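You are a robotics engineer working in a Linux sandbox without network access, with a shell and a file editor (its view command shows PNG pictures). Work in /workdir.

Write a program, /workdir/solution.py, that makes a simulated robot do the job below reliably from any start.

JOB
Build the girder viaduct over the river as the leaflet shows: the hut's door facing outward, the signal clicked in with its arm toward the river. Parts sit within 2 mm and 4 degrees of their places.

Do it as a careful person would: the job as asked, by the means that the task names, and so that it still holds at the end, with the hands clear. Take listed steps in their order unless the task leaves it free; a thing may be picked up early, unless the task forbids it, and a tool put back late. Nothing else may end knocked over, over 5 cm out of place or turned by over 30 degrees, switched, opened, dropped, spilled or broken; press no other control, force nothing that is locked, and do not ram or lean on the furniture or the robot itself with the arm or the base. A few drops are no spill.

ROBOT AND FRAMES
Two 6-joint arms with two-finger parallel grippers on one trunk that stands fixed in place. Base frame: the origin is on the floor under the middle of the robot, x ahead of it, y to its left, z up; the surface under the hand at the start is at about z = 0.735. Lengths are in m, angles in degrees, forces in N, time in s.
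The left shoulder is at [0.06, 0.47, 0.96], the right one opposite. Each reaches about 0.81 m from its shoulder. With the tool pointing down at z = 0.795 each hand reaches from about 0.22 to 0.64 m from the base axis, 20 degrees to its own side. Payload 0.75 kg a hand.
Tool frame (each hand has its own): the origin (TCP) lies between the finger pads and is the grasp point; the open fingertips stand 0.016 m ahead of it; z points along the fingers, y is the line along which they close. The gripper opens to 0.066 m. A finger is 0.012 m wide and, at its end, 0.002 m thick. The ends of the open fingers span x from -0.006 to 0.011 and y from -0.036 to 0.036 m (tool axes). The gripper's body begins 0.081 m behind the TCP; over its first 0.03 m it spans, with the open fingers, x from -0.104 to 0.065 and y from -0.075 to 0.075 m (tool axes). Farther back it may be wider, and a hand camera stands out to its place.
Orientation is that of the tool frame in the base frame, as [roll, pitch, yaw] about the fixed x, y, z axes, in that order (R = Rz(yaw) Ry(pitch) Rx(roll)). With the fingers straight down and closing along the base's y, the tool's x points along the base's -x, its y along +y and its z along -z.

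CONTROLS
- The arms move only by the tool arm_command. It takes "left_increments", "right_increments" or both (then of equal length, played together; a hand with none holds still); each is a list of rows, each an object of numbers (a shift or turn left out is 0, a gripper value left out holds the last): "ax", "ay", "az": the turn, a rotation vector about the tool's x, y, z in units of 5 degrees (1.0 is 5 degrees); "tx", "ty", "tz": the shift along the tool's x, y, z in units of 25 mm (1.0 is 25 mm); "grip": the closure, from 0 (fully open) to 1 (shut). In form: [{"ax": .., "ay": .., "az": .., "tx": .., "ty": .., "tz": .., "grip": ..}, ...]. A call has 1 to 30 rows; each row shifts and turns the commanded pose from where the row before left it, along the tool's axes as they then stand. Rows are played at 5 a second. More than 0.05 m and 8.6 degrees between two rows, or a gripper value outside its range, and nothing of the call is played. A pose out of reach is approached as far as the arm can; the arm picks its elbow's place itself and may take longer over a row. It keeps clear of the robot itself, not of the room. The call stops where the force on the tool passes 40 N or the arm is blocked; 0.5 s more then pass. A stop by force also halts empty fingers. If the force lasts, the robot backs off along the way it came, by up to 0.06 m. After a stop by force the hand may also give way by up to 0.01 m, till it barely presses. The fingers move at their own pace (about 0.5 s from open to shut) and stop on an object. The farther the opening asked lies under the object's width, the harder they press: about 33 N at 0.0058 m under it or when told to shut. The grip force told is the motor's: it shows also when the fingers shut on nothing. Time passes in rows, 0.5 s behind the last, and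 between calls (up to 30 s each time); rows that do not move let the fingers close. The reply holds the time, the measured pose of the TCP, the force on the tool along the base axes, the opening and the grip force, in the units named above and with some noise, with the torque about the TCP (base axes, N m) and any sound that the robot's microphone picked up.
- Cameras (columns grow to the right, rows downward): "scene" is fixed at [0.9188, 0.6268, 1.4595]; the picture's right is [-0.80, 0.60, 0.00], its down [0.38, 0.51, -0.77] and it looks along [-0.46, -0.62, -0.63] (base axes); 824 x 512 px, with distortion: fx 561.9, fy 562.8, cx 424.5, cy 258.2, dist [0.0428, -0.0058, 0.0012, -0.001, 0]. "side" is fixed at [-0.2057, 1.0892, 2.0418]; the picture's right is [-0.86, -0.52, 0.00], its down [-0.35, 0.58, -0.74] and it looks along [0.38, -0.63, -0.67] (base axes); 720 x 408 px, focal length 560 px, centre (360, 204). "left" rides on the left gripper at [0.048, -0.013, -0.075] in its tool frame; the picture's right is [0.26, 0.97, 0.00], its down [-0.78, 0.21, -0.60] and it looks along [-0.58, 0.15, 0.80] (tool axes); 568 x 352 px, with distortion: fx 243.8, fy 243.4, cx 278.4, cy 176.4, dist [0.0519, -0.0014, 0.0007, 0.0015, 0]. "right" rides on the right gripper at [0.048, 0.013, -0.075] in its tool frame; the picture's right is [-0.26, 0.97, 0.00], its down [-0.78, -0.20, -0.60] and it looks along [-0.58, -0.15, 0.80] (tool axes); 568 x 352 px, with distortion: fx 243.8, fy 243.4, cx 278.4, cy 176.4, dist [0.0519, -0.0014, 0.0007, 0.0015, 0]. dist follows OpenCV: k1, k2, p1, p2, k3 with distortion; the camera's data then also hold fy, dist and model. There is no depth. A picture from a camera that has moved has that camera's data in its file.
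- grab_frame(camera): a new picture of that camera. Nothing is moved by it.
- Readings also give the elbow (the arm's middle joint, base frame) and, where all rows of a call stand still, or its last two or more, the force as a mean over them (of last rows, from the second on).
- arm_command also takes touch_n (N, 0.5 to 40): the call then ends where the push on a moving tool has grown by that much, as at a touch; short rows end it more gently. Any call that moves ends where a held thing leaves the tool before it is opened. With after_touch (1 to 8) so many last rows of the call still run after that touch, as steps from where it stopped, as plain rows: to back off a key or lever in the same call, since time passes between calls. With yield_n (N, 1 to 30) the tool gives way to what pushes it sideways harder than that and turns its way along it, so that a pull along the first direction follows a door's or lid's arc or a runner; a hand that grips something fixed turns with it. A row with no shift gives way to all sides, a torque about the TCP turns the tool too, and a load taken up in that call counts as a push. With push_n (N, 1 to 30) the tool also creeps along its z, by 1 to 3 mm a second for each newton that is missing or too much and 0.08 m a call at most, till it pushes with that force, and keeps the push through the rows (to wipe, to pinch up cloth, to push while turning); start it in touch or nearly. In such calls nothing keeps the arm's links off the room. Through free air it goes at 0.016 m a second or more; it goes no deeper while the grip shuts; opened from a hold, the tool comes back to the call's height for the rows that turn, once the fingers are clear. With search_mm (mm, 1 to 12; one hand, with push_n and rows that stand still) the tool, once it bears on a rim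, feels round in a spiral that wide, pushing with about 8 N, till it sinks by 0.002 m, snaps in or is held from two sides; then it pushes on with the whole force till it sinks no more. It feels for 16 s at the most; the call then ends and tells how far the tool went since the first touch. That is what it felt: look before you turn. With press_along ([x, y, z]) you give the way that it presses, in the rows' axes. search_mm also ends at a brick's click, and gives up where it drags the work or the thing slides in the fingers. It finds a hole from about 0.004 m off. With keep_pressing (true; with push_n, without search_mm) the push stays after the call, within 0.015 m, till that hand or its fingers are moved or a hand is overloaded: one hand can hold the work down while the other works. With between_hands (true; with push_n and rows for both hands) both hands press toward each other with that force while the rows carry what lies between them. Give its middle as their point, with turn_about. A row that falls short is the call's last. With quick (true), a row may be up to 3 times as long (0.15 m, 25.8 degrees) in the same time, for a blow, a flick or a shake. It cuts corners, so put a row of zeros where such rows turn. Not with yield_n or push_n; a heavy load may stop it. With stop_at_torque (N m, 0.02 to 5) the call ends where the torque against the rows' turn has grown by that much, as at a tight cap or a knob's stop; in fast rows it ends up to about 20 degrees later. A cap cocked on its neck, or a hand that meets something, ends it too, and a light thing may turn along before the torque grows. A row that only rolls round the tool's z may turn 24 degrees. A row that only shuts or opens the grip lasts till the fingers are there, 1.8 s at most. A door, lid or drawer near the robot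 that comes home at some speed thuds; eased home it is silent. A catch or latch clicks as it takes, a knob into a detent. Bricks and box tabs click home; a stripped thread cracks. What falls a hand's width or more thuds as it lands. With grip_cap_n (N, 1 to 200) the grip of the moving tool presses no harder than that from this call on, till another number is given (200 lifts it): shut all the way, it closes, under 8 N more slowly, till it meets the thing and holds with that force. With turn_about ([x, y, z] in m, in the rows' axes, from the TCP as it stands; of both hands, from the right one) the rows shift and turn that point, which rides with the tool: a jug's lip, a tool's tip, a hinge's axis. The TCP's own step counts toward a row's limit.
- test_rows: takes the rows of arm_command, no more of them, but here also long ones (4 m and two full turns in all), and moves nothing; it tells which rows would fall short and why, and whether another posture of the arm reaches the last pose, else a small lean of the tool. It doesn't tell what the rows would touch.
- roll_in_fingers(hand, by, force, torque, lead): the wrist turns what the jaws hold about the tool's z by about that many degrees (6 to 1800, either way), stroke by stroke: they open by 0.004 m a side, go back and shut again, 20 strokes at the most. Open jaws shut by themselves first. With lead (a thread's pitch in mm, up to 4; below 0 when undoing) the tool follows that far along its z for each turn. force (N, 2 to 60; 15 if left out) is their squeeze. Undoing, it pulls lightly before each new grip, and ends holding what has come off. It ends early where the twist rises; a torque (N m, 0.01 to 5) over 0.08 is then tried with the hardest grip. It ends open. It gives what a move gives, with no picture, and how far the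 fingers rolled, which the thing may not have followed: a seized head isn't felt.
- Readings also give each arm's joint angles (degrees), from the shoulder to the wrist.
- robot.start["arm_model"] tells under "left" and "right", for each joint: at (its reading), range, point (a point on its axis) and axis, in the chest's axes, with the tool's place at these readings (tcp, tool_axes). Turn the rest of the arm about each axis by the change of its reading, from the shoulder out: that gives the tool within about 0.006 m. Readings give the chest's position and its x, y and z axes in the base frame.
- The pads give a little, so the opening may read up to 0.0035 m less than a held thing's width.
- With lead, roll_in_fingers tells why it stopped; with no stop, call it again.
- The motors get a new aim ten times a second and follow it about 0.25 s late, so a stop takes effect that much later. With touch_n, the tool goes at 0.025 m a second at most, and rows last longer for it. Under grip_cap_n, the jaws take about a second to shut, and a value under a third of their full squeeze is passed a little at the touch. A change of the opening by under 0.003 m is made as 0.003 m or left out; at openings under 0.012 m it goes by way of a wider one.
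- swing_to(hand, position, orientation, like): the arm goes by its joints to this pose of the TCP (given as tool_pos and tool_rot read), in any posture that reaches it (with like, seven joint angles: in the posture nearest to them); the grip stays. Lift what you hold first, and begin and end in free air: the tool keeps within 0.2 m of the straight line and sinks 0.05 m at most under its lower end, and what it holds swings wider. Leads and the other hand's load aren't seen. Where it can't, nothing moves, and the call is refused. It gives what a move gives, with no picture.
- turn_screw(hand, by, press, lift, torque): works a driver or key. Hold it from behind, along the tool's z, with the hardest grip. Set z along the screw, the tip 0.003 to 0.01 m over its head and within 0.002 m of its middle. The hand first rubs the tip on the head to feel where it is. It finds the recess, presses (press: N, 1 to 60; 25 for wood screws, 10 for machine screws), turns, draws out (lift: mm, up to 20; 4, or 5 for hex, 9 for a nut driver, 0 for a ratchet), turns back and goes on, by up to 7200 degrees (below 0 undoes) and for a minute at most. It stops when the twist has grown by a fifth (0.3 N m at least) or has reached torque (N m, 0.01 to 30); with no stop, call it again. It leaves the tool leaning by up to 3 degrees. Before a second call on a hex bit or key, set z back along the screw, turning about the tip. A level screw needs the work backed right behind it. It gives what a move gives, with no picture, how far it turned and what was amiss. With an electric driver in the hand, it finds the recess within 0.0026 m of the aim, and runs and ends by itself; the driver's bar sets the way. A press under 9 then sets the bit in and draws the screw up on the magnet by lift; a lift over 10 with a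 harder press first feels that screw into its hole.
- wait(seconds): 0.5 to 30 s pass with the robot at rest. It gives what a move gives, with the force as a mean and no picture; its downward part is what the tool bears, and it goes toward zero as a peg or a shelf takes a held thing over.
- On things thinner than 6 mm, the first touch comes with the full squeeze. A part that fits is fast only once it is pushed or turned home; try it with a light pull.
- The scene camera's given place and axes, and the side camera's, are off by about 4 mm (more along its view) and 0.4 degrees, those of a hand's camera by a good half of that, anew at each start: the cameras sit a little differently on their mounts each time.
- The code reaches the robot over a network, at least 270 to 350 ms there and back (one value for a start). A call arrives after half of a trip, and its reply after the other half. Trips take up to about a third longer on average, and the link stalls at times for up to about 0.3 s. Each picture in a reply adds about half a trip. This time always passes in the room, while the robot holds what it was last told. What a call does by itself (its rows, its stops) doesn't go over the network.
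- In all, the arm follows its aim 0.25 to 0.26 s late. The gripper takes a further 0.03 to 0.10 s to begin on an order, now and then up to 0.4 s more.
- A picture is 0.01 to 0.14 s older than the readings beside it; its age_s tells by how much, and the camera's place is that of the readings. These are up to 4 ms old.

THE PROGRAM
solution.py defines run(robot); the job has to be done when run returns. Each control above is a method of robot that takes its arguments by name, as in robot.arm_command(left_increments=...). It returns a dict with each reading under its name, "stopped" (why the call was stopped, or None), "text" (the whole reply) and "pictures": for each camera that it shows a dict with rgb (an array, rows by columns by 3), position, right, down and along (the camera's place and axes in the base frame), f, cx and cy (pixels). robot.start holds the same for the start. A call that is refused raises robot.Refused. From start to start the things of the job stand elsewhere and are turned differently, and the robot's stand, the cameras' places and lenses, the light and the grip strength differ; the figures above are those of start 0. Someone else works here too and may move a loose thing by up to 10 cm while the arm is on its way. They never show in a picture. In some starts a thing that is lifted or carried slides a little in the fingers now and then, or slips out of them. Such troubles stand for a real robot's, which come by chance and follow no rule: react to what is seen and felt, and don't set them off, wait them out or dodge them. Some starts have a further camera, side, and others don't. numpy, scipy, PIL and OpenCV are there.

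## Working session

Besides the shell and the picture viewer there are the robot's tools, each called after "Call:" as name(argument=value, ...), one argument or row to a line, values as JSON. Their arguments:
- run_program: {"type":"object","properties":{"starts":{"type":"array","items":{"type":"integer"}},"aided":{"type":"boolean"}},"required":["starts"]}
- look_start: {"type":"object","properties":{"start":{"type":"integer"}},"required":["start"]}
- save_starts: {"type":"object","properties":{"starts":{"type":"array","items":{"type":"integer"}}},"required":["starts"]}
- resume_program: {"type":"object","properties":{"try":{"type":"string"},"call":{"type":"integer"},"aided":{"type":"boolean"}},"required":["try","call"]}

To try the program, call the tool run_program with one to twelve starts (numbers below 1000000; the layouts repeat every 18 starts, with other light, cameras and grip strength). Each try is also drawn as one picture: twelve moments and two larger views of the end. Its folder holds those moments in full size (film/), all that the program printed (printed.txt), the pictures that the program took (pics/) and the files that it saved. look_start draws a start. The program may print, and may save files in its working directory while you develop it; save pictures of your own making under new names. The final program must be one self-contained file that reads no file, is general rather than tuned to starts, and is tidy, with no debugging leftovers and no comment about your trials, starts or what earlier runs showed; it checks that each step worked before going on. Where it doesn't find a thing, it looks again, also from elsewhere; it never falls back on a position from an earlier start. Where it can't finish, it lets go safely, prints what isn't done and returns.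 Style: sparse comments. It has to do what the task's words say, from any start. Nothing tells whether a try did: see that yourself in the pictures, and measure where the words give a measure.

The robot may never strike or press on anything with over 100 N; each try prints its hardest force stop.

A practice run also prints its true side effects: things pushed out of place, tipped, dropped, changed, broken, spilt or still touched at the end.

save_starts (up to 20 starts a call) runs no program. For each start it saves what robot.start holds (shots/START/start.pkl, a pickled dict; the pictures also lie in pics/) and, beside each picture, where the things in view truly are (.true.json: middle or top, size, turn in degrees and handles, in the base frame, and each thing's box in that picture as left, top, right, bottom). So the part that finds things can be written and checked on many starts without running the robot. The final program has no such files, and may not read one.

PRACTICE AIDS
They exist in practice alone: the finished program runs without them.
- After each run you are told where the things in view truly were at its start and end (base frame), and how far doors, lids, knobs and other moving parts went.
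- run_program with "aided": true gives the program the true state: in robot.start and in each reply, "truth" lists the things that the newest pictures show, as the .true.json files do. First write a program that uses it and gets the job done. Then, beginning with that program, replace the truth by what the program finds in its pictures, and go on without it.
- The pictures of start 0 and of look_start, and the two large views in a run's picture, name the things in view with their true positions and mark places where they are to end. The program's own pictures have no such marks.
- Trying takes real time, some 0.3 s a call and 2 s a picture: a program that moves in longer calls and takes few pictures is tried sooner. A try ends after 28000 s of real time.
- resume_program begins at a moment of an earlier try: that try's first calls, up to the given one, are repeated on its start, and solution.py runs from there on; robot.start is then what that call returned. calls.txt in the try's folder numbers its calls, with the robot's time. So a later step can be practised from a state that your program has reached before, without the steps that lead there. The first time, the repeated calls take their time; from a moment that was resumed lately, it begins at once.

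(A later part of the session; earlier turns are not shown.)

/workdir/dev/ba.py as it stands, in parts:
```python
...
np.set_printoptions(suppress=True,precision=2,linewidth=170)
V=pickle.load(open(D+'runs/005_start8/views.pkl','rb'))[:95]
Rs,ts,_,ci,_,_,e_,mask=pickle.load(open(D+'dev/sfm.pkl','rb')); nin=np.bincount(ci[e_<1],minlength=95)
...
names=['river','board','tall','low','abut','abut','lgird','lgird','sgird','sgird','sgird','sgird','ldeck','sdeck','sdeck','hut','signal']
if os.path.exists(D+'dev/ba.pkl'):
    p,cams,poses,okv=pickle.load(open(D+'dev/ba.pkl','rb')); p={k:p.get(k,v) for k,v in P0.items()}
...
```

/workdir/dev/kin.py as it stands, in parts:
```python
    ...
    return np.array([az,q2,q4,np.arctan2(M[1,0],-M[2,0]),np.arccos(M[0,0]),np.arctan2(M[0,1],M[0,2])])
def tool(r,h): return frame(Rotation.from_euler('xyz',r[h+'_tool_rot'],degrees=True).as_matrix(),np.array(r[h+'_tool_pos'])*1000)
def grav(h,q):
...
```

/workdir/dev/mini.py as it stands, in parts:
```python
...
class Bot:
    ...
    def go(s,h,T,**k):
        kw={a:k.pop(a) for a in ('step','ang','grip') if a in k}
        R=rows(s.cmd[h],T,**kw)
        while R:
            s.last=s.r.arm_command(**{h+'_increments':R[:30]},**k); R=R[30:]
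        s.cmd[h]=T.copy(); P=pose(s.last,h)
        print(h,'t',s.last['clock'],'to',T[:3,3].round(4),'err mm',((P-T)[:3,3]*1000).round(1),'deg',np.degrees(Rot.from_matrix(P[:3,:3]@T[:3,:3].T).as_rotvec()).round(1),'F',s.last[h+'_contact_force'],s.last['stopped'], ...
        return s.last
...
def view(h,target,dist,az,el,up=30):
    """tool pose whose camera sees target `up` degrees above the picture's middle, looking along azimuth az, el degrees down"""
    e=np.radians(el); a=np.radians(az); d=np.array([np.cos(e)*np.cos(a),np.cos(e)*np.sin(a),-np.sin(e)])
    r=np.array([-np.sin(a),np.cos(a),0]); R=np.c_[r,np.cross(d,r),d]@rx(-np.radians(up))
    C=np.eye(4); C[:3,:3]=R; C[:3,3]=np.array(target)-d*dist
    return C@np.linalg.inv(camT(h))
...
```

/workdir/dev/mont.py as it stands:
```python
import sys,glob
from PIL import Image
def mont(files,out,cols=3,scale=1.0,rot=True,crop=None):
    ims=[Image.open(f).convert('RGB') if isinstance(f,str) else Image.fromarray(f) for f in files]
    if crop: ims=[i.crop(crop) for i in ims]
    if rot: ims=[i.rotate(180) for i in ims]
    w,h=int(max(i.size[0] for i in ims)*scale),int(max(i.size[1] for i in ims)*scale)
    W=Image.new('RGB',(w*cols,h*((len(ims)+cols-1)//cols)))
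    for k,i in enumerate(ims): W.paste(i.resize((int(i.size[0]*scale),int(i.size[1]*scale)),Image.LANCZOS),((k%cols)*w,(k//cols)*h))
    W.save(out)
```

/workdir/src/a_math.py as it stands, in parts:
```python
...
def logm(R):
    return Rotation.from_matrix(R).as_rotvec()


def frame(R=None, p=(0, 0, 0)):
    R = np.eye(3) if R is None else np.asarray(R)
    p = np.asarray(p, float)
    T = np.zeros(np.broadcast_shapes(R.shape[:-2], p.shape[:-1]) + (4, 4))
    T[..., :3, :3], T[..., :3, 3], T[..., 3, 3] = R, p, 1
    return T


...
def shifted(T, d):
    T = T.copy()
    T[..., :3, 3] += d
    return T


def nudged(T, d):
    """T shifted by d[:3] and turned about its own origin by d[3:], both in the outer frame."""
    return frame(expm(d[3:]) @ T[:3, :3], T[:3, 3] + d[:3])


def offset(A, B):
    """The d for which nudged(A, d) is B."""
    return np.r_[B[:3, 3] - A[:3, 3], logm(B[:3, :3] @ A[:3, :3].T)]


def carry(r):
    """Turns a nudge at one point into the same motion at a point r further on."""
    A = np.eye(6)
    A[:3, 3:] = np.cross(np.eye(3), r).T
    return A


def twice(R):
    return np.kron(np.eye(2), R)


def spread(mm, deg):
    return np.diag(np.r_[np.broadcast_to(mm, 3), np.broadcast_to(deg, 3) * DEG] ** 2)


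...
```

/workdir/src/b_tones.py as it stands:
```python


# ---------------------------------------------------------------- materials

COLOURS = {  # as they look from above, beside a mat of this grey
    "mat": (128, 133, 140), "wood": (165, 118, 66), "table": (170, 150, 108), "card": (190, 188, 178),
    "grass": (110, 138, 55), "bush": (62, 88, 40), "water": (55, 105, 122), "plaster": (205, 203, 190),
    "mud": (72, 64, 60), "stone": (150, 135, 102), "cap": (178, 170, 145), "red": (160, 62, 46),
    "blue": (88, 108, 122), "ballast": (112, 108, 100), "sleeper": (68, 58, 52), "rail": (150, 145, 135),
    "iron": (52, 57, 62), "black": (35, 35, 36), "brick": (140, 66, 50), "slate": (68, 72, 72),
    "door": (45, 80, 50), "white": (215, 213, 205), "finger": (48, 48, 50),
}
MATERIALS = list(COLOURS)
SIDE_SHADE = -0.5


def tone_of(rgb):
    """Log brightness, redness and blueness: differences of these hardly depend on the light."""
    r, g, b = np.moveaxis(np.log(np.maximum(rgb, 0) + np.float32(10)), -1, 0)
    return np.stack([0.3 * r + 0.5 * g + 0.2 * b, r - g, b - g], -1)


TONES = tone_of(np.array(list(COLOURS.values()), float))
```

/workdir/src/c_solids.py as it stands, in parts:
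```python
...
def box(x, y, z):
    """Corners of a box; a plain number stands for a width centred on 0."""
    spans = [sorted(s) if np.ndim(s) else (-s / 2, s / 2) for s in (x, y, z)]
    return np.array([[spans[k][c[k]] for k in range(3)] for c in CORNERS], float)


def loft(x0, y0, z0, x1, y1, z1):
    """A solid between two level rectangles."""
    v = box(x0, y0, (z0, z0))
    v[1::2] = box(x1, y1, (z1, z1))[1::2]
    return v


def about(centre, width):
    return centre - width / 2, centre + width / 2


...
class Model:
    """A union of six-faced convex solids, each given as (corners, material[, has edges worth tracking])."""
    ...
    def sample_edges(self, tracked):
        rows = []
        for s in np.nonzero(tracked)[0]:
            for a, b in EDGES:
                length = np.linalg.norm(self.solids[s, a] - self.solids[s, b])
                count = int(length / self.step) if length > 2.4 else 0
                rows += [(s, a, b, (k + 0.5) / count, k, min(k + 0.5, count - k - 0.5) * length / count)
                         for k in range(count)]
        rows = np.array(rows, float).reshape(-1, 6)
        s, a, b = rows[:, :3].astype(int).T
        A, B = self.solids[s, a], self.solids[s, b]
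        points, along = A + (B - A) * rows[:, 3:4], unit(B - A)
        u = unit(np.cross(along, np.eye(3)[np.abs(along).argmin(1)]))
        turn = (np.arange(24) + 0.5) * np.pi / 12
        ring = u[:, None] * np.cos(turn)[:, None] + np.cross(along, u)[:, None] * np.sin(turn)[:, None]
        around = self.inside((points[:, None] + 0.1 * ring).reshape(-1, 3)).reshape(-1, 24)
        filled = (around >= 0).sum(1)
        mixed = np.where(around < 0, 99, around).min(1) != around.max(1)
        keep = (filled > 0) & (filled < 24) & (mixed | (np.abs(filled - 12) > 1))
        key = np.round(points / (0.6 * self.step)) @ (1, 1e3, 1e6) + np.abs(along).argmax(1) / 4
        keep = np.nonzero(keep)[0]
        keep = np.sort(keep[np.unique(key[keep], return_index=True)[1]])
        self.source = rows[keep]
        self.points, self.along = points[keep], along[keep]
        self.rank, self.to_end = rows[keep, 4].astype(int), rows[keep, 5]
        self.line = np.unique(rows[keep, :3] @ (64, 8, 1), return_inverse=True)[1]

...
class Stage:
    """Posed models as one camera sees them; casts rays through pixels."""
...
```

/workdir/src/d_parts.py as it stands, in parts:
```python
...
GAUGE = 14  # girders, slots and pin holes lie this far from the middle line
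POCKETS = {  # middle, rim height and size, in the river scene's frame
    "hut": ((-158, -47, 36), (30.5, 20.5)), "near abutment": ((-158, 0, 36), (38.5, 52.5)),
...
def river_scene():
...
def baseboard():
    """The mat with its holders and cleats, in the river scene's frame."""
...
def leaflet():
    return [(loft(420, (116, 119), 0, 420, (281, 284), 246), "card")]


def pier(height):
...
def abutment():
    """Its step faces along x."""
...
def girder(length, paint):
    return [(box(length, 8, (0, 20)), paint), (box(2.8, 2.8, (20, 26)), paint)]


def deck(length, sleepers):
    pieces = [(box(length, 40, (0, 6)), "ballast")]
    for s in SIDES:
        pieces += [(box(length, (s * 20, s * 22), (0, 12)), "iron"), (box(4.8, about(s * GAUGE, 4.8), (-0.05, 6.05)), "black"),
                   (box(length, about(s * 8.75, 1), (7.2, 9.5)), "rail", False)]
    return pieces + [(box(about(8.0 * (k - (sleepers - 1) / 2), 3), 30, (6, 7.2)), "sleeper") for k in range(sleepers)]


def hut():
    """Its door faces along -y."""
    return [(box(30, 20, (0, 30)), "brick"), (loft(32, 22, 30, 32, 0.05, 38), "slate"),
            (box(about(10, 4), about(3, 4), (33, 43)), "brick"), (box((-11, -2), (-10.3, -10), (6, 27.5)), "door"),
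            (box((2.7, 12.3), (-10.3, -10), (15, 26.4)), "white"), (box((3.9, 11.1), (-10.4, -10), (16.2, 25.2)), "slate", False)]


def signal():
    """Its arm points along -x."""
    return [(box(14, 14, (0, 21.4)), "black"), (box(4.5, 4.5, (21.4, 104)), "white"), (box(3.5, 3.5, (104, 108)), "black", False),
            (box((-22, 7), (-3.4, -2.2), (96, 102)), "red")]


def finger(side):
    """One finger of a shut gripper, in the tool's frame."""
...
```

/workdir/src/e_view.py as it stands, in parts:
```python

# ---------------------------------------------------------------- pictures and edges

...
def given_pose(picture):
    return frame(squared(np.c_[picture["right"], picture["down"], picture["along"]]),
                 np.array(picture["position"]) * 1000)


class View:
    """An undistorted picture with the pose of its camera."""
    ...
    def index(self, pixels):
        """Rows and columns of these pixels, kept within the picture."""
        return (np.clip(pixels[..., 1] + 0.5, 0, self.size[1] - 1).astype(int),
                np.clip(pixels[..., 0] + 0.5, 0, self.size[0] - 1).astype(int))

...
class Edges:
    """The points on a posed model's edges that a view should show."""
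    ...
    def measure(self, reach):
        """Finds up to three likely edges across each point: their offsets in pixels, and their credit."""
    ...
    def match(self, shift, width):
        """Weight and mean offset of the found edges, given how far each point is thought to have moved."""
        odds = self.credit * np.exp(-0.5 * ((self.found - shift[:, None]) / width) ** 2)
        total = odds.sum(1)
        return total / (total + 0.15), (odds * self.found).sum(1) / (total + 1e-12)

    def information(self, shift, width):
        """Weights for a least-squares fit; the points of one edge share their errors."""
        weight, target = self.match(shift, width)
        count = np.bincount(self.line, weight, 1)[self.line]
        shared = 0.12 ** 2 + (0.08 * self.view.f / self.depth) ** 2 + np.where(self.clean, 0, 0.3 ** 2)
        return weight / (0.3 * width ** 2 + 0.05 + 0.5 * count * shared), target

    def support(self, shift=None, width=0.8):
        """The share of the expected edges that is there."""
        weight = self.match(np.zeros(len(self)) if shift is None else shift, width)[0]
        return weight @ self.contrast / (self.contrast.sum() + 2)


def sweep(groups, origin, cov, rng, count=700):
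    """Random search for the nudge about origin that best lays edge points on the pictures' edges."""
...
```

View /workdir/dev/a.png

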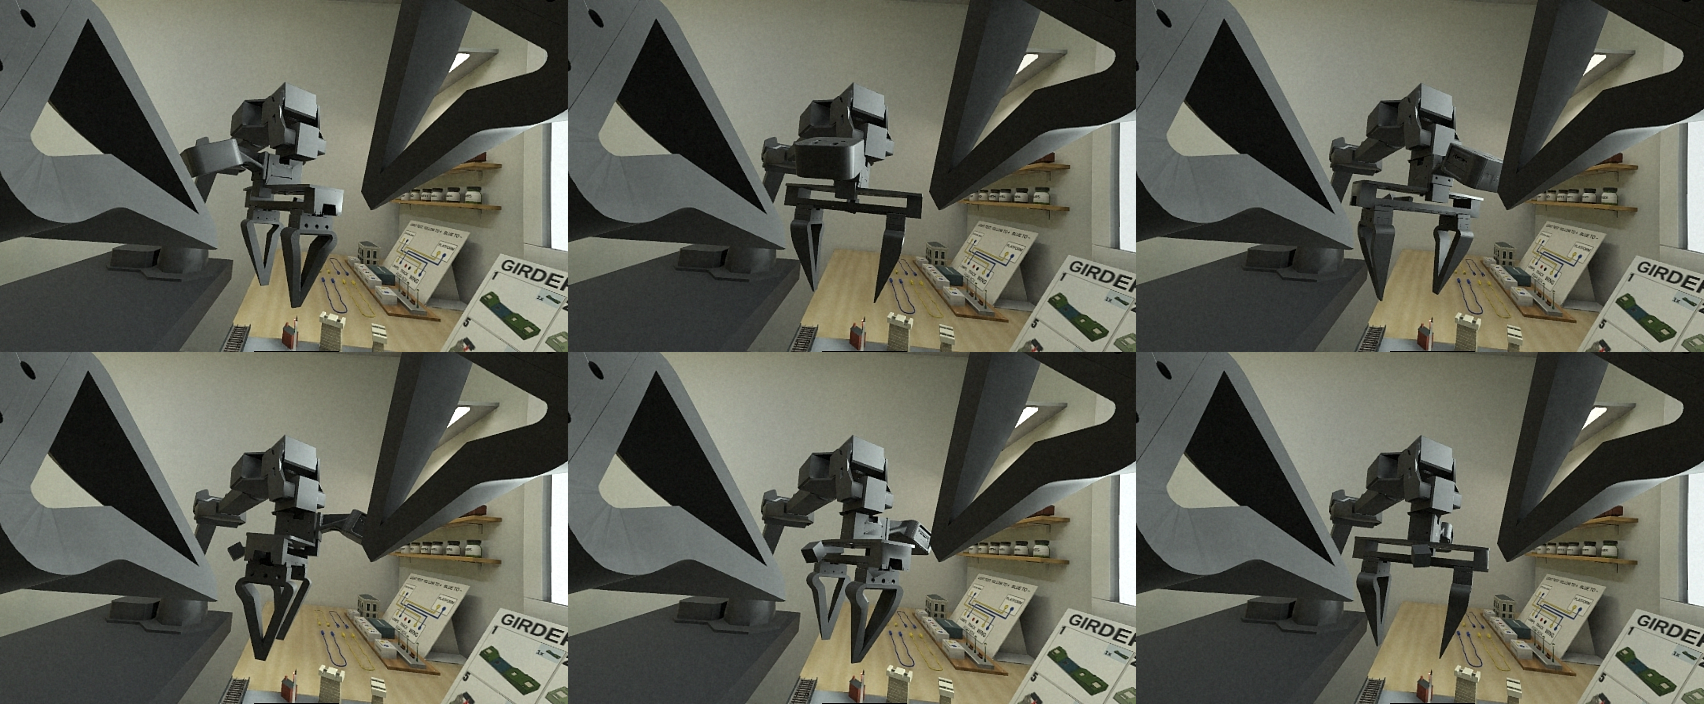

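```bash
cd /workdir; cat >> src/d_parts.py <<'E'


def palm(side):
    """The gripper behind its fingers, in the tool's frame: rail, motor, camera and camera bracket."""
    return [(solid, "finger", False) for solid in (
        box((-28, 22), 152, (-105, -81)), box((-26, 26), 50, (-222, -105)),
        box((43, 66), about(-13 * side, 24), (-97, -69)), loft((-98, -26), 46, -150, (-105, -66), 46, -94))]


def link(length, thickness):
    return Model([(box((-25, length + 25), thickness, thickness), "finger", False)])


MODELS = {kind: Model(pieces) for kind, pieces in {
    "river scene": river_scene(), "tall pier": pier(72), "low pier": pier(56), "abutment": abutment(),
    "long girder": girder(122, "red"), "short girder": girder(87, "blue"), "long deck": deck(123, 14),
    "short deck": deck(87, 10), "hut": hut(), "signal": signal()}.items()}
MODELS.update(board=Model(baseboard(), 3), leaflet=Model(leaflet(), 5))
KIT = {"tall pier": 1, "low pier": 1, "abutment": 2, "long girder": 2, "short girder": 4, "long deck": 1,
       "short deck": 2, "hut": 1, "signal": 1}
FINGERS = {s: Model(finger(s)) for s in SIDES}
PALMS = {"left": Model(palm(1)), "right": Model(palm(-1))}
UPPER_ARM, FOREARM = link(306, 70), link(300, 56)
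E
python3 - <<'E'
s=open('/workdir/src/b_tones.py').read()
a=s.index('COLOURS = {'); b=s.index('MATERIALS =')
s=s[:a]+'''COLOURS = {  # as they look from above, beside a mat of this grey
    "mat": (128, 133, 140), "wood": (140, 110, 77), "card": (200, 198, 188), "grass": (118, 138, 77),
    "bush": (93, 121, 74), "water": (75, 114, 125), "plaster": (204, 201, 193), "mud": (66, 59, 56),
    "stone": (150, 143, 118), "cap": (180, 175, 158), "red": (175, 84, 66), "blue": (108, 124, 137),
    "ballast": (104, 102, 98), "sleeper": (64, 54, 50), "rail": (150, 145, 135), "iron": (62, 66, 70),
    "black": (42, 41, 40), "brick": (150, 86, 68), "slate": (70, 74, 75), "door": (72, 104, 78),
    "white": (220, 218, 214), "finger": (62, 62, 62),
}
'''+s[b:].replace('-0.5','-0.7')
open('/workdir/src/b_tones.py','w').write(s)
s=open('/workdir/src/c_solids.py').read()
s=s.replace("""        rows = np.array(rows, float).reshape(-1, 6)
""","""        rows = np.array(rows, float).reshape(-1, 6)
""")
open('/workdir/src/c_solids.py','w').write(s)
E
cat > src/f_arm.py <<'E'


# ---------------------------------------------------------------- arms

ELBOW, FORE, REACH = np.array([60.0, 0.0, 300.0]), 300.0, 199.7  # shoulder to elbow, to wrist, to the TCP
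UPPER = np.linalg.norm(ELBOW)
KINK = np.arctan2(ELBOW[0], ELBOW[2])
LOWEST = np.array([-100, -60, 14, -150, 15, -171]) * DEG  # clear of the stops and of the singular postures
HIGHEST = np.array([100, 68.5, 172, 150, 122, 171]) * DEG
OPEN = 66.0
TIP = 16.0


def chain(q):
    """Frames of the upper arm, the forearm, the wrist and the tool, seen from the shoulder."""
    upper = rot(2, q[..., 0]) @ rot(1, q[..., 1])
    fore = upper @ rot(1, q[..., 2] - np.pi / 2)
    wrist = fore @ rot(0, q[..., 3])
    tool = wrist @ rot(1, q[..., 4]) @ rot(0, q[..., 5]) @ rot(1, np.pi / 2)
    elbow = upper @ ELBOW
    centre = elbow + FORE * fore[..., 0]
    return (frame(upper @ rot(1, KINK - np.pi / 2)), frame(fore, elbow), frame(wrist, centre),
            frame(tool, centre + REACH * tool[..., 2]))


def forward(q):
    return chain(q)[3]


def inverse(T):
    """Joint angles for tool poses seen from the shoulder; beyond its reach the elbow comes out straight."""
    w = T[..., :3, 3] - REACH * T[..., :3, 2]
    d = np.clip(np.linalg.norm(w, axis=-1), 20, UPPER + FORE - 1e-6)
    waist = np.arctan2(w[..., 1], w[..., 0])
    lean = np.arctan2(np.hypot(w[..., 0], w[..., 1]), w[..., 2])
    shoulder = lean - np.arccos((UPPER ** 2 + d * d - FORE ** 2) / (2 * UPPER * d)) - KINK
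    elbow = np.pi + KINK - np.arccos((UPPER ** 2 + FORE ** 2 - d * d) / (2 * UPPER * FORE))
    M = np.swapaxes(rot(2, waist) @ rot(1, shoulder + elbow - np.pi / 2), -1, -2) @ T[..., :3, :3] @ rot(1, -np.pi / 2)
    return np.stack([waist, shoulder, elbow, np.arctan2(M[..., 1, 0], -M[..., 2, 0]),
                     np.arccos(np.clip(M[..., 0, 0], -1, 1)), np.arctan2(M[..., 0, 1], M[..., 0, 2])], -1)


def leeway(q):
    """How far the joints are from the ends of their useful ranges; the elbow counts from 12 degrees short of straight."""
    low = np.maximum(LOWEST, [-9, -9, KINK + 12 * DEG, -9, -9, -9])
    return np.minimum(q - low, HIGHEST - q).min(-1)


class Rigid:
    """An estimated pose: in the base frame, or in the tool frame of the arm that carries it."""

    def __init__(self, local=None, arm=None):
        self.local, self.arm, self.slot = local, arm, None

    @property
    def pose(self):
        return self.arm.pose() @ self.local if self.arm else self.local


class Arm:
    """What an arm's motors read, what they were told, and how the true arm differs from that."""

    def __init__(self, hand, start):
        self.hand = hand
        self.shoulder = 1000 * (np.array(start["chest position"]) + start["arm_model"][hand]["point"][1])
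        self.base = Rigid(frame(None, self.shoulder))
        self.bias, self.slack = np.zeros((2, 6))
        self.slot = self.held = None
        self.read(start)
        self.aim = self.joints
        told = inv(shifted(forward(self.joints), self.shoulder))
        self.camera = Rigid(told @ given_pose(start["pictures"][hand]), self)

    def read(self, reply):
        R = Rotation.from_euler("xyz", reply[self.hand + "_tool_rot"], degrees=True).as_matrix()
        self.joints = inverse(frame(R, 1000 * np.array(reply[self.hand + "_tool_pos"]) - self.shoulder))
        self.width = 1000 * reply[self.hand + "_width"]
        self.force = np.array(reply[self.hand + "_contact_force"])

    def frames(self, q=None):
        return [self.base.local @ T for T in chain((self.joints if q is None else q) + self.bias + self.slack)]

    def pose(self, q=None):
        return self.frames(q)[3]

    def solve(self, T):
        return inverse(inv(self.base.local) @ T) - self.bias - self.slack

    def jacobian(self):
        upper, fore, wrist, tool = self.frames()
        axes = np.array([self.base.local[:3, 2], upper[:3, 1], fore[:3, 1], fore[:3, 0], wrist[:3, 1], tool[:3, 2]])
        pivots = np.array([T[:3, 3] for T in (upper, upper, fore, wrist, wrist, wrist)])
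        return np.r_[np.cross(axes, tool[:3, 3] - pivots).T, axes.T]

    def solids(self, own_view=False):
        upper, fore, _, tool = self.frames()
        posed = [(FINGERS[s], tool @ frame(None, (0, s * self.width / 2, 0))) for s in SIDES]
        return posed if own_view else posed + [(PALMS[self.hand], tool), (FOREARM, fore), (UPPER_ARM, upper)]
E
cat > src/g_world.py <<'E'


# ---------------------------------------------------------------- the world, as a Kalman filter

SLACK = np.array([0.03, 0.03, 0.04, 0.06, 0.06, 0.1]) * DEG
SEEN = 0.42  # share of its edges that a thing must show to count as seen
ENOUGH = 9  # edge points needed to tell either way


class Body(Rigid):
    def __init__(self, kind, local=None, arm=None, model=None):
        super().__init__(local, arm)
        self.kind, self.model = kind, model or MODELS[kind]
        self.place = None
        self.support = None  # in the last picture, if that could tell


class World:
    """Estimates the arms' errors, the cameras' places and the things' poses together."""

    def __init__(self, start):
        self.rng = np.random.default_rng(0)
        self.P = np.zeros((0, 0))
        self.rigids = []
        self.arms = {hand: Arm(hand, start) for hand in HANDS}
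        self.cameras, self.jaws = {}, {}
        for hand, arm in self.arms.items():
            arm.slot = self.extend(np.diag(np.r_[np.array([1, 1, 1, 3, 3, 4.5]) * DEG, SLACK] ** 2))
            self.add(arm.base, spread((8, 8, 3), (0.4, 0.4, 0.1)))
            self.cameras[hand] = self.add(arm.camera, self.mounting(arm.camera, 2, 0.25))
            self.jaws[hand] = [self.add(Body("finger", T, arm, FINGERS[s]), spread(0.25, 0.5))
                               for s in SIDES for T in [frame(None, (0, s * arm.width / 2, 0))]]
        for name in set(start["pictures"]) - set(HANDS):
            camera = Rigid(given_pose(start["pictures"][name]))
            self.cameras[name] = self.add(camera, self.mounting(camera, 4, 0.45))
        self.river, self.board = (self.add(Body(kind), np.zeros((6, 6))) for kind in ("river scene", "board"))
        self.parts = [self.add(Body(kind), np.zeros((6, 6))) for kind, count in KIT.items() for _ in range(count)]

    @staticmethod
    def mounting(camera, mm, deg):
        turn = twice(camera.local[:3, :3])
        return turn @ spread((mm, mm, 2 * mm), deg) @ turn.T

    def extend(self, cov):
        n = len(self.P)
        self.P = np.pad(self.P, (0, len(cov)))
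        self.P[n:, n:] = cov
        return slice(n, len(self.P))

    def add(self, rigid, cov):
        rigid.slot = self.extend(cov)
        self.rigids.append(rigid)
        return rigid

    def bodies(self):
        return [b for b in [self.river, self.board] + self.parts if b.local is not None]

    def scenery(self, camera, without=()):
        posed = [(b.model, b.pose) for b in self.bodies() if b not in without]
        if self.board.local is not None:
            posed.append((MODELS["leaflet"], self.board.pose))
        return posed + [solid for hand, arm in self.arms.items() for solid in arm.solids(hand == camera)]

    def tool_motion(self, arm):
        A = np.zeros((6, len(self.P)))
        A[:, arm.slot] = np.tile(arm.jacobian(), 2)
        A[:, arm.base.slot] = carry(arm.pose()[:3, 3] - arm.base.local[:3, 3])
        return A

    def motion(self, rigid):
        """The nudge of this pose for each change of the state."""
        A, turn = np.zeros((6, len(self.P))), np.eye(6)
        if rigid.arm:
            tool = rigid.arm.pose()
            A, turn = carry(rigid.pose[:3, 3] - tool[:3, 3]) @ self.tool_motion(rigid.arm), twice(tool[:3, :3])
        A[:, rigid.slot] = turn
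        return A

    def relative(self, rigid, other):
        return self.motion(rigid) - carry(rigid.pose[:3, 3] - other.pose[:3, 3]) @ self.motion(other)

    def doubt(self, body, other=None):
        """How far this body's ends may be from where they are thought to be, against the river or another thing."""
        A = self.relative(body, other or self.river)
        variance = np.diag(A @ self.P @ A.T)
        return np.sqrt(variance[:3].sum() + variance[3:].sum() * min(body.model.radius, 60) ** 2 / 2)

    def shift(self, dx):
        for arm in self.arms.values():
            arm.bias, arm.slack = np.array([arm.bias, arm.slack]) + dx[arm.slot].reshape(2, 6)
        for rigid in self.rigids:
            if rigid.local is not None:
                rigid.local = nudged(rigid.local, dx[rigid.slot])

    def redefine(self, rigid, A, cov):
        """Makes this pose's error A times the state's, plus fresh noise."""
        F = np.eye(len(self.P))
        F[rigid.slot] = A
        self.P = F @ self.P @ F.T
        self.P[rigid.slot, rigid.slot] += cov

    def put(self, body, pose, cov, beside=None):
        body.local, body.arm = pose, None
        A = carry(pose[:3, 3] - beside.pose[:3, 3]) @ self.motion(beside) if beside else 0
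        self.redefine(body, A, cov)

    def loosen(self, body, cov):
        """Allows for a nudge, given in the base frame, that may have happened."""
        turn = twice(body.arm.pose()[:3, :3].T) if body.arm else np.eye(6)
        self.P[body.slot, body.slot] += turn @ cov @ turn.T

    def attach(self, body, arm):
        tool, pose = arm.pose(), body.pose
        A = twice(tool[:3, :3].T) @ (self.motion(body) - carry(pose[:3, 3] - tool[:3, 3]) @ self.tool_motion(arm))
        body.local, body.arm, arm.held = inv(tool) @ pose, arm, body
        self.redefine(body, A, 0)

    def detach(self, body):
        A = self.motion(body)
        body.local, body.arm.held = body.pose, None
        body.arm = None
        self.redefine(body, A, 0)

    def assume(self, A, value, sigma):
        """Takes it as measured that A times the state's error is this value."""
        gain = np.linalg.solve(A @ self.P @ A.T + np.diag(np.square(sigma)), A @ self.P).T
        self.shift(gain @ value)
        self.P = self.P - gain @ A @ self.P

    def read(self, reply):
        """Takes in the motors' readings; what is loose in a joint changes as that joint moves."""
        for arm in self.arms.values():
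            before = arm.joints
            arm.read(reply)
            kept = np.exp(-np.abs(arm.joints - before) / (25 * DEG))
            k = np.arange(arm.slot.start + 6, arm.slot.stop)
            self.P[k] *= kept[:, None]
            self.P[:, k] *= kept
            self.P[k, k] += SLACK ** 2 * (1 - kept ** 2)
            arm.slack = arm.slack * kept

    def sight(self, view, camera, bodies):
        eye = self.cameras[camera]
        view.pose = eye.pose
        stage = Stage(view, self.scenery(camera))
        seen = [(b, Edges(stage, b.model, b.pose)) for b in bodies]
        return [(b, edges, self.relative(b, eye)) for b, edges in seen if len(edges) > 2]

    def fit(self, sightings, total, widths):
        """The change of state that fits these edges, when the state has already been changed by total."""
        dx, H = np.zeros(len(self.P)), 0
        for width in widths:
            H, g = np.zeros_like(self.P), np.zeros(len(self.P))
            for _, edges, A in sightings:
                weight, target = edges.information(edges.jacobian @ (A @ dx), width)
                own = edges.jacobian.T @ (edges.jacobian * weight[:, None])
                blunt = np.linalg.inv(np.eye(6) + own @ spread(0.04, 0.03))
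                H += A.T @ (blunt @ own @ A)
                g += A.T @ (blunt @ (edges.jacobian.T @ (weight * target)))
            dx = np.linalg.solve(np.eye(len(H)) + self.P @ H, self.P @ g - total)
        return dx, H

    def track(self, view, camera, bodies):
        """Fits these bodies to a picture; tells the share of their edges found, or None if too few are in view."""
        sightings = self.sight(view, camera, bodies)
        if sum(edges.contrast.sum() for _, edges, _ in sightings) < ENOUGH:
            return None
        body, edges, A = max(sightings, key=lambda s: len(s[1]))
        cov = A @ self.P @ A.T + spread(0.01, 0.01)
        wander = np.sqrt(np.mean(np.concatenate([((e.jacobian @ (B @ self.P @ B.T)) * e.jacobian).sum(1)
                                                 for _, e, B in sightings])))
        starts = [np.zeros(6)]
        if wander > 1.1:
            starts = sweep([s[1] for s in sightings], body.pose[:3, 3], cov, self.rng)[0][:3]
        results = []
        for d in starts:
            total = self.P @ A.T @ np.linalg.solve(cov, d)
            self.shift(total)
            for reach, widths in ((4, (1.8, 1.4, 1.1)), (2.5, (1, 0.8, 0.7)))[int(wander < 0.5):]:
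                seen = [(b, e.measure(reach), B) for b, e, B in self.sight(view, camera, bodies)]
                dx, H = self.fit(seen, total, widths)
                self.shift(dx)
                total = total + dx
            shares = np.array([(e.support(e.jacobian @ (B @ dx)), e.contrast.sum()) for _, e, B in seen]).reshape(-1, 2)
            share = shares[:, 0] @ shares[:, 1] / (shares[:, 1].sum() + 1e-9)
            strain = (A @ total) @ np.linalg.solve(cov, A @ total)
            results.append((share - 0.002 * strain, share, total, H, seen, shares))
            self.shift(-total)
        _, share, total, H, seen, shares = max(results, key=lambda r: r[0])
        for (b, _, _), (own, mass) in zip(seen, shares):
            b.support = own if mass >= ENOUGH else None
        if share >= SEEN:
            self.shift(total)
            self.P = np.linalg.solve(np.eye(len(H)) + self.P @ H, self.P)
            self.P = (self.P + self.P.T) / 2
        view.pose = self.cameras[camera].pose
        return share

    def observe(self, view, camera):
        """Takes in a picture: first the things that are well known, then the others one by one."""
        bodies = self.bodies()
        for b in bodies:
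            b.support = None
            if b is not self.river:
                self.loosen(b, spread(0.015, 0.015))
        firm = [b for b in bodies if not b.arm and self.doubt(b) < 1]
        share = self.track(view, camera, firm)
        for b in bodies:
            if b not in firm:
                self.track(view, camera, [b])
        return share
E
cat > dev/lib.py <<'E'
import sys,pickle,os,time,glob,json
D='/workdir/'
for f in sorted(glob.glob(D+'src/*.py')): exec(compile(open(f).read(),f,'exec'))
np.set_printoptions(suppress=True,precision=2,linewidth=190)
sys.path.insert(0,D+'dev')
from mont import mont
def draw(v,E,box=None,s=1):
    x0,y0,x1,y1=box or (0,0,*v.size); im=cv2.resize(v.rgb[y0:y1,x0:x1],None,fx=s,fy=s,interpolation=cv2.INTER_CUBIC); im=(255*(im.clip(0,255)/255)**.75).astype(np.uint8)
    for e in E:
        w=e.match(np.zeros(len(e)),.8)[0] if hasattr(e,'credit') else np.ones(len(e))
        for q,c in zip(e.pixel,w): cv2.circle(im,tuple(((q-(x0,y0)+.5)*s*4-2).astype(int)),3 if s<1.6 else 5,(255,0,255) if c>.4 else (0,255,255),-1,cv2.LINE_AA,2)
    return im
def overlay(w,v,cam,box=None,s=1):
    return draw(v,[e.measure(2.5) for _,e,_ in w.sight(v,cam,w.bodies())],box,s)
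def deg(d): return np.r_[d[:3],d[3:]/DEG]
E
cat > /tmp/t1.py <<'E'
exec(open('/workdir/dev/lib.py').read())
start=pickle.load(open(D+'shots/8/start.pkl','rb')); V=pickle.load(open(D+'runs/005_start8/views.pkl','rb'))[:95]
_,cams,poses,_=pickle.load(open(D+'dev/ba.pkl','rb'))
w=World(start)
R=frame(rot(2,-np.pi/2),(455,-50,744))
w.put(w.river,R,spread((.01,.01,.01),.001)); w.put(w.board,R,spread((.3,.3,.02),(.01,.01,.1)),w.river)
for b,T in zip(w.parts,poses[2:]):
    T=frame(rot(2,np.arctan2(T[1,0],T[0,0])),(*T[:2,3],744)); w.put(b,nudged(T,np.r_[w.rng.normal(0,1,2),0,0,0,w.rng.normal()*DEG]),spread((1.5,1.5,.1),(.1,.1,1.5)),w.river)
for h in HANDS:
    t=time.time(); print(h,w.track(View(start['pictures'][h]),h,w.jaws[h]),w.arms[h].camera.local[:3,3],time.time()-t)
for c in ('scene','side','left','right'):
    t=time.time(); print(c,w.observe(View(start['pictures'][c]),c),time.time()-t)
out=[]
for i,(tag,h,pic,r,cmd) in enumerate(V):
    t=time.time(); w.read(r); v=View(pic); before=w.cameras[h].pose; A=w.relative(w.cameras[h],w.river); sd=np.sqrt(np.diag(A@w.P@A.T)); s=w.observe(v,h)
    print(i,tag,s and round(s,2),'inn',deg(offset(before,v.pose)),'sd',deg(sd)[[0,1,2,5]],'vs ba',deg(offset(cams[i],v.pose))[:3],round(time.time()-t,2),[(b.kind[:7],round(b.support,2)) for b in w.bodies() if b.support is not None and b.support<.42])
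    out.append(v.pose)
for b in w.bodies(): print(b.kind,b.pose[:3,3],logm(b.pose[:3,:3])/DEG,round(w.doubt(b),2))
for a in w.arms.values(): print(a.bias/DEG,a.base.local[:3,3],logm(a.base.local[:3,:3])/DEG,a.camera.local[:3,3])
pickle.dump((out,[b.pose for b in w.bodies()]),open('/tmp/ekf.pkl','wb'))
E
python3 /tmp/t1.py 2>&1 | cut -c1-230 | awk 'NR<22 || NR%3==0 || NR>100'
```

```text
left 0.6495397342912246 [ 48.01 -13.34 -74.99] 0.21886873245239258
right 0.6408775040894692 [ 48.84  14.96 -78.04] 0.20517992973327637
scene 0.7536239322811134 0.7075803279876709
side 0.7697222338397851 0.4944796562194824
left 0.7395499292788572 0.5511610507965088
right 0.7700994933476538 0.4611642360687256
0 tall 0.73 inn [-2.52  0.94 -1.09 -0.11  0.3  -0.08] sd [4.02 2.04 2.33 0.29] vs ba [ 0.38 -0.19 -0.  ] 0.56 []
1 tall 0.74 inn [ 0.48  0.23  0.12 -0.09 -0.03 -0.13] sd [0.31 0.3  0.21 0.14] vs ba [0.31 0.04 0.1 ] 0.21 []
2 tall 0.75 inn [-0.34  0.38  0.17  0.17 -0.12  0.05] sd [0.52 0.32 0.32 0.12] vs ba [0.45 0.18 0.16] 0.17 []
3 tall 0.75 inn [-0.16  0.1   0.27  0.04  0.08 -0.04] sd [0.31 0.32 0.29 0.12] vs ba [ 0.21  0.4  -0.18] 0.09 []
4 tall 0.76 inn [-0.01 -0.03  0.2  -0.09 -0.01  0.07] sd [0.34 0.37 0.32 0.13] vs ba [0.49 0.16 0.52] 0.15 []
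5 tall 0.76 inn [-0.11  0.1  -0.18  0.02  0.02 -0.05] sd [0.28 0.26 0.29 0.11] vs ba [0.61 0.52 0.5 ] 0.12 []
6 tall 0.75 inn [ 0.02  0.29  0.05  0.   -0.06  0.01] sd [0.23 0.24 0.2  0.11] vs ba [ 0.51  0.32 -0.  ] 0.17 []
7 low 0.73 inn [ 0.2  -0.12  0.43  0.04  0.1  -0.09] sd [0.31 0.34 0.44 0.11] vs ba [ 0.27 -0.09 -0.1 ] 0.21 []
8 low 0.71 inn [-0.15  0.26 -0.77  0.05 -0.01  0.04] sd [0.21 0.23 0.19 0.1 ] vs ba [0.46 0.09 0.88] 0.13 []
9 low 0.71 inn [ 0.41 -0.06  0.19  0.01 -0.07  0.01] sd [0.3  0.18 0.29 0.1 ] vs ba [0.21 0.09 0.14] 0.18 []
10 low 0.76 inn [ 0.05  0.27 -0.06  0.1   0.01 -0.07] sd [0.3  0.24 0.25 0.1 ] vs ba [0.56 0.29 0.37] 0.08 []
11 low 0.7 inn [-0.23 -0.15 -0.06 -0.1   0.06  0.04] sd [0.26 0.18 0.37 0.07] vs ba [ 1.09 -0.28  0.09] 0.09 []
12 low 0.75 inn [ 0.1  -0.05  0.02 -0.05 -0.01  0.13] sd [0.28 0.27 0.32 0.11] vs ba [0.51 0.04 0.48] 0.08 []
13 low 0.72 inn [ 0.06 -0.14  0.33 -0.05 -0.03  0.09] sd [0.26 0.22 0.34 0.1 ] vs ba [0.29 0.25 0.18] 0.11 []
14 low 0.72 inn [ 0.22  0.32  0.13  0.01 -0.05  0.03] sd [0.19 0.24 0.19 0.1 ] vs ba [ 0.52 -0.21 -0.22] 0.09 []
17 hut 0.73 inn [-0.13  0.26 -0.17  0.06 -0.08 -0.02] sd [0.29 0.17 0.18 0.1 ] vs ba [0.42 0.25 0.07] 0.19 []
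20 hut 0.78 inn [ 0.22  0.12 -0.09 -0.   -0.08  0.02] sd [0.24 0.22 0.21 0.1 ] vs ba [0.29 0.28 0.2 ] 0.16 []
23 signal 0.74 inn [ 0.09  0.09 -0.05 -0.03 -0.01  0.06] sd [0.19 0.2  0.16 0.1 ] vs ba [-0.27  0.01  0.43] 0.14 []
26 signal 0.76 inn [ 0.01  0.21 -0.4   0.1   0.02  0.  ] sd [0.23 0.28 0.25 0.11] vs ba [0.3  0.45 0.32] 0.11 []
29 ldeck 0.81 inn [ 0.02  0.17 -0.08  0.   -0.    0.07] sd [0.27 0.25 0.23 0.11] vs ba [-8.75 -5.75  1.7 ] 0.13 []
32 ldeck 0.8 inn [-0.17  0.05  0.03 -0.01  0.03  0.01] sd [0.25 0.24 0.15 0.12] vs ba [ 2.13  0.9  -1.37] 0.18 []
35 ldeck 0.8 inn [-0.01  0.09 -0.05  0.02 -0.   -0.05] sd [0.16 0.14 0.1  0.1 ] vs ba [ 4.04 -1.95 -3.7 ] 0.1 []
38 sgird 0.73 inn [ 0.07  0.17 -0.24  0.01 -0.02  0.01] sd [0.24 0.21 0.2  0.1 ] vs ba [ 0.   -0.02  0.3 ] 0.19 []
41 sgird 0.76 inn [ 0.01 -0.02  0.13  0.03 -0.06  0.01] sd [0.18 0.24 0.24 0.1 ] vs ba [-0.06  0.53  0.45] 0.28 []
44 lgird 0.75 inn [-0.12  0.01  0.01  0.04 -0.01 -0.04] sd [0.2  0.17 0.16 0.1 ] vs ba [-0.18  0.02  0.19] 0.25 []
47 lgird 0.76 inn [-0.04 -0.13 -0.18 -0.01 -0.04 -0.06] sd [0.23 0.27 0.31 0.1 ] vs ba [-0.04  0.12  1.42] 0.24 []
50 riverL 0.76 inn [-0.15 -0.17  0.31 -0.02  0.03 -0.03] sd [0.21 0.26 0.19 0.11] vs ba [0.   0.07 0.37] 0.14 []
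53 riverL 0.77 inn [-0.11 -0.13  0.03 -0.03  0.01 -0.  ] sd [0.23 0.23 0.3  0.1 ] vs ba [ 0.15 -0.03  0.37] 0.2 []
56 riverL 0.76 inn [-0.07  0.07 -0.07  0.01  0.02 -0.  ] sd [0.21 0.17 0.22 0.1 ] vs ba [0.21 0.3  0.13] 0.19 []
59 riverLM 0.73 inn [ 0.21  0.15  0.12  0.04 -0.05 -0.02] sd [0.23 0.24 0.29 0.1 ] vs ba [-0.2   0.12  0.03] 0.17 []
62 abut 0.76 inn [-0.74 -0.37  0.46  0.07  0.05  0.09] sd [0.43 0.42 0.32 0.13] vs ba [ 0.29 -0.18  0.14] 0.13 []
65 abut 0.75 inn [ 0.19 -0.17 -0.08 -0.03  0.06 -0.1 ] sd [0.32 0.2  0.24 0.1 ] vs ba [-0.19  0.02  0.24] 0.2 []
68 sdeck 0.81 inn [ 0.04  0.07 -0.11 -0.02  0.02 -0.09] sd [0.17 0.18 0.13 0.11] vs ba [ 0.04 -0.1   0.22] 0.14 []
71 sdeck 0.77 inn [ 0.19  0.06  0.01 -0.01 -0.02 -0.01] sd [0.31 0.23 0.17 0.12] vs ba [-3.57 -7.5   0.34] 0.24 []
74 sgird2 0.75 inn [ 0.04 -0.06  0.24 -0.01  0.02 -0.03] sd [0.28 0.24 0.26 0.12] vs ba [-0.1  -0.41  0.12] 0.19 []
77 sgird2 0.73 inn [ 0.05 -0.09 -0.16 -0.01  0.    0.01] sd [0.26 0.24 0.21 0.11] vs ba [-0.05  0.24  0.27] 0.22 []
80 sgird2 0.77 inn [-0.05  0.07  0.11  0.02 -0.02  0.02] sd [0.14 0.16 0.1  0.1 ] vs ba [-0.16  0.03  0.47] 0.12 []
83 riverR 0.77 inn [-0.02 -0.04 -0.1  -0.02  0.02 -0.  ] sd [0.2  0.24 0.23 0.1 ] vs ba [1.26 0.8  2.  ] 0.1 []
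86 riverR 0.77 inn [-0.14  0.1  -0.07  0.01  0.07  0.02] sd [0.23 0.19 0.27 0.1 ] vs ba [-0.06  0.05  0.2 ] 0.2 []
89 riverRM 0.76 inn [-0.26  0.08  0.17 -0.04  0.04 -0.01] sd [0.2  0.18 0.17 0.1 ] vs ba [-0.12 -0.26  0.2 ] 0.13 []
92 riverRM 0.76 inn [ 0.11 -0.11  0.05  0.02  0.   -0.01] sd [0.27 0.23 0.29 0.1 ] vs ba [-0.04  0.1   0.27] 0.23 []
94 riverRM 0.78 inn [ 0.02  0.12 -0.09 -0.   -0.04 -0.  ] sd [0.17 0.21 0.21 0.1 ] vs ba [ 0.27  1.59 -2.81] 0.13 []
river scene [455. -50. 744.] [  0.  -0. -90.] 0.0
board [455.06 -49.97 743.97] [ -0.   0. -90.] 0.09
tall pier [475.1  296.29 744.11] [   0.07    0.08 -112.94] 0.21
low pier [576.34 294.23 743.87] [  0.09  -0.18 -16.09] 0.22
abutment [ 585.2  -300.03  743.97] [-0.22 -0.16 77.  ] 0.18
abutment [ 366.09 -407.11  744.05] [  0.02  -0.11 -97.74] 0.17
long girder [294.96 -50.05 743.69] [ -0.36   0.25 -89.97] 0.18
long girder [342.94 -50.05 743.81] [ -0.4    0.35 -89.98] 0.18
short girder [294.93  89.99 743.64] [ -0.25   0.21 -89.95] 0.2
short girder [ 294.98 -190.05  743.82] [ -0.34   0.26 -89.98] 0.16
short girder [347.88 198.08 744.15] [ -0.12   0.09 -93.45] 0.21
short girder [ 343.07 -190.04  743.87] [  0.02  -0.05 -90.03] 0.14
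long deck [265.82 294.11 744.05] [  0.07   0.13 -90.69] 0.22
short deck [ 322.05 -296.89  744.13] [ 0.05  0.1  82.99] 0.13
short deck [ 540.21 -411.95  743.95] [-0.    0.02 81.54] 0.18
hut [385.06 308.23 743.99] [ -0.1   -0.1  132.03] 0.21
signal [390.03 189.98 743.9 ] [ -0.26   0.14 -90.05] 0.25
[ 0.81 -0.   -0.39 -2.6  -2.16 -1.88] [ 50.6  471.98 959.95] [-0.04  0.24  0.01] [ 48.27 -13.01 -74.8 ]
[-0.89  0.62 -0.05  2.75 -1.25 -6.66] [  55.26 -472.05  960.54] [ 0.21 -0.53 -0.01] [ 49.38  14.85 -78.65]
```

```bash
cd /workdir
cat >> dev/lib.py <<'E'
NAMES={'long track deck':'long deck','short track deck':'short deck','brick hut':'hut','semaphore signal':'signal'}
def truth(s):
    th={}
    for f in glob.glob(D+f'shots/{s%18}/pics/000_*.true.json'):
        for t in json.load(open(f))['things']: th[(t['name'],tuple(t['centre']))]=t
    return [dict(t,kind=NAMES.get(t['name'],t['name']),p=np.array(t['centre'])*1000) for k,t in sorted(th.items())]
E
cat > /tmp/t2.py <<'E'
exec(open('/workdir/dev/lib.py').read())
im=np.full((760,1200,3),255,np.uint8); f=lambda u,v:(int(600+u*1.2),int(460-v*1.2))
for a,b in(((-380,-205),(380,315)),((-186,-62),(186,62)),((-210,116),(210,284))): cv2.rectangle(im,f(*a),f(*b),(0,0,0))
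col={'tall pier':(200,120,0),'low pier':(255,170,0),'abutment':(120,80,0),'long girder':(255,0,0),'short girder':(0,0,255),'long deck':(0,0,0),'short deck':(90,90,90),'hut':(200,0,200),'signal':(0,180,0)}
for s in range(18):
    T=truth(s); r=[t for t in T if t['kind']=='river scene'][0]['p']
    if len(T)!=16: print(s,len(T))
    for t in T:
        if t['kind'] in col:
            u,v=-(t['p'][1]-r[1]),t['p'][0]-r[0]; c=cv2.boxPoints((f(u,v),(t['size'][0]*1200,t['size'][1]*1200),-(t['yaw']+90))); cv2.polylines(im,[c.astype(int)],True,col[t['kind']],1,cv2.LINE_AA)
            if t['tilt']: print(s,t['kind'],round(u),round(v),t['tilt'],t['size'],t['foot_top_z'],t['yaw']); cv2.putText(im,str(s),f(u,v),0,.4,(255,0,0))
cv2.imwrite('/workdir/dev/a.png',im[...,::-1])
E
python3 /tmp/t2.py
```

```text
0 tall pier -439 -100 87 [0.028, 0.052, 0.072] [0.732, 0.764] -85.0
1 abutment 392 -99 15 [0.038, 0.053, 0.072] [0.735, 0.821] -146.0
1 low pier -418 -119 86 [0.028, 0.052, 0.056] [0.732, 0.764] -87.0
3 long deck -416 -67 7 [0.123, 0.044, 0.012] [0.735, 0.756] 161.0
6 abutment 395 34 15 [0.038, 0.053, 0.072] [0.735, 0.82] -165.0
6 low pier -416 18 86 [0.028, 0.052, 0.056] [0.732, 0.764] 101.0
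7 abutment 440 108 90 [0.038, 0.053, 0.072] [0.735, 0.773] 102.0Traceback (most recent call last):
  File "/tmp/t2.py", line 6, in <module>
    T=truth(s); r=[t for t in T if t['kind']=='river scene'][0]['p']
                  ~~~~~~~~~~~~~~~~~~~~~~~~~~~~~~~~~~~~~~~~~~^^^
IndexError: list index out of range
```

View /workdir/dev/a.png

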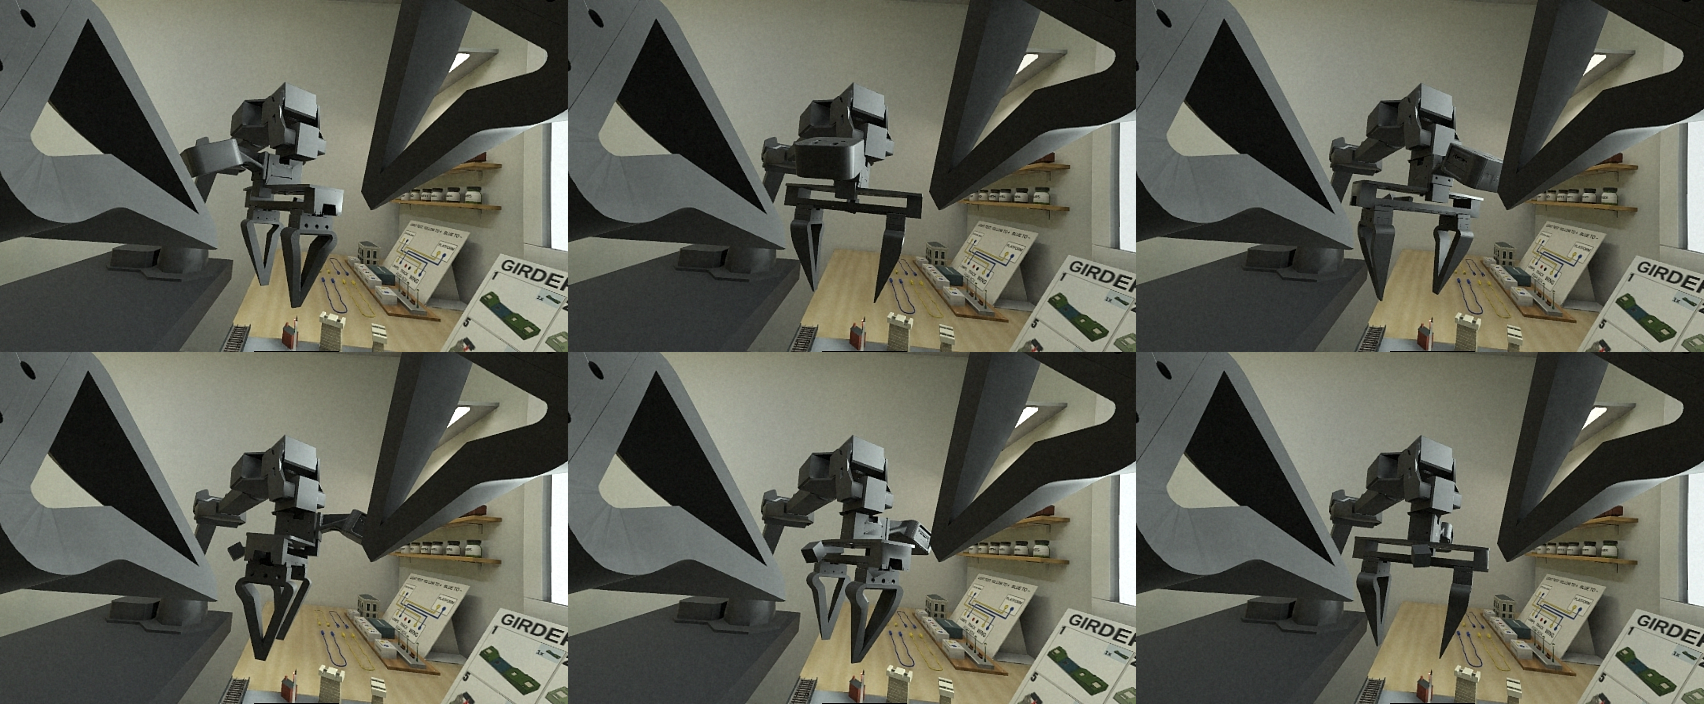

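```bash
cd /workdir; cat >> dev/lib.py <<'E'
RIV={0:(605,-50),1:(505,0),7:(505,0),2:(555,50),17:(555,50),3:(505,50),4:(505,50),5:(505,50),13:(505,50),6:(505,100),8:(455,-50),9:(555,0),10:(555,0),11:(605,150),12:(555,100),14:(555,150),15:(505,-50),16:(505,-50)}
E
sed -i "s/r=\[t for t in T if t\['kind'\]=='river scene'\]\[0\]\['p'\]/r=RIV[s]/" /tmp/t2.py; python3 /tmp/t2.py
```

```text
0 tall pier -439 -100 87 [0.028, 0.052, 0.072] [0.732, 0.764] -85.0
1 abutment 392 -99 15 [0.038, 0.053, 0.072] [0.735, 0.821] -146.0
1 low pier -418 -119 86 [0.028, 0.052, 0.056] [0.732, 0.764] -87.0
3 long deck -416 -67 7 [0.123, 0.044, 0.012] [0.735, 0.756] 161.0
6 abutment 395 34 15 [0.038, 0.053, 0.072] [0.735, 0.82] -165.0
6 low pier -416 18 86 [0.028, 0.052, 0.056] [0.732, 0.764] 101.0
7 abutment 440 108 90 [0.038, 0.053, 0.072] [0.735, 0.773] 102.0
10 low pier -415 26 86 [0.028, 0.052, 0.056] [0.732, 0.764] 148.0
11 hut -423 -87 88 [0.032, 0.022, 0.043] [0.734, 0.767] -80.0
12 long deck -393 25 16 [0.123, 0.044, 0.012] [0.735, 0.758] -180.0
15 tall pier -440 -24 87 [0.028, 0.052, 0.072] [0.732, 0.764] 125.0
16 long deck -385 23 17 [0.123, 0.044, 0.012] [0.735, 0.763] 175.0
17 long deck -405 49 6 [0.123, 0.044, 0.012] [0.735, 0.76] 72.0
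17 low pier -427 -79 86 [0.028, 0.052, 0.056] [0.732, 0.764] -100.0
```

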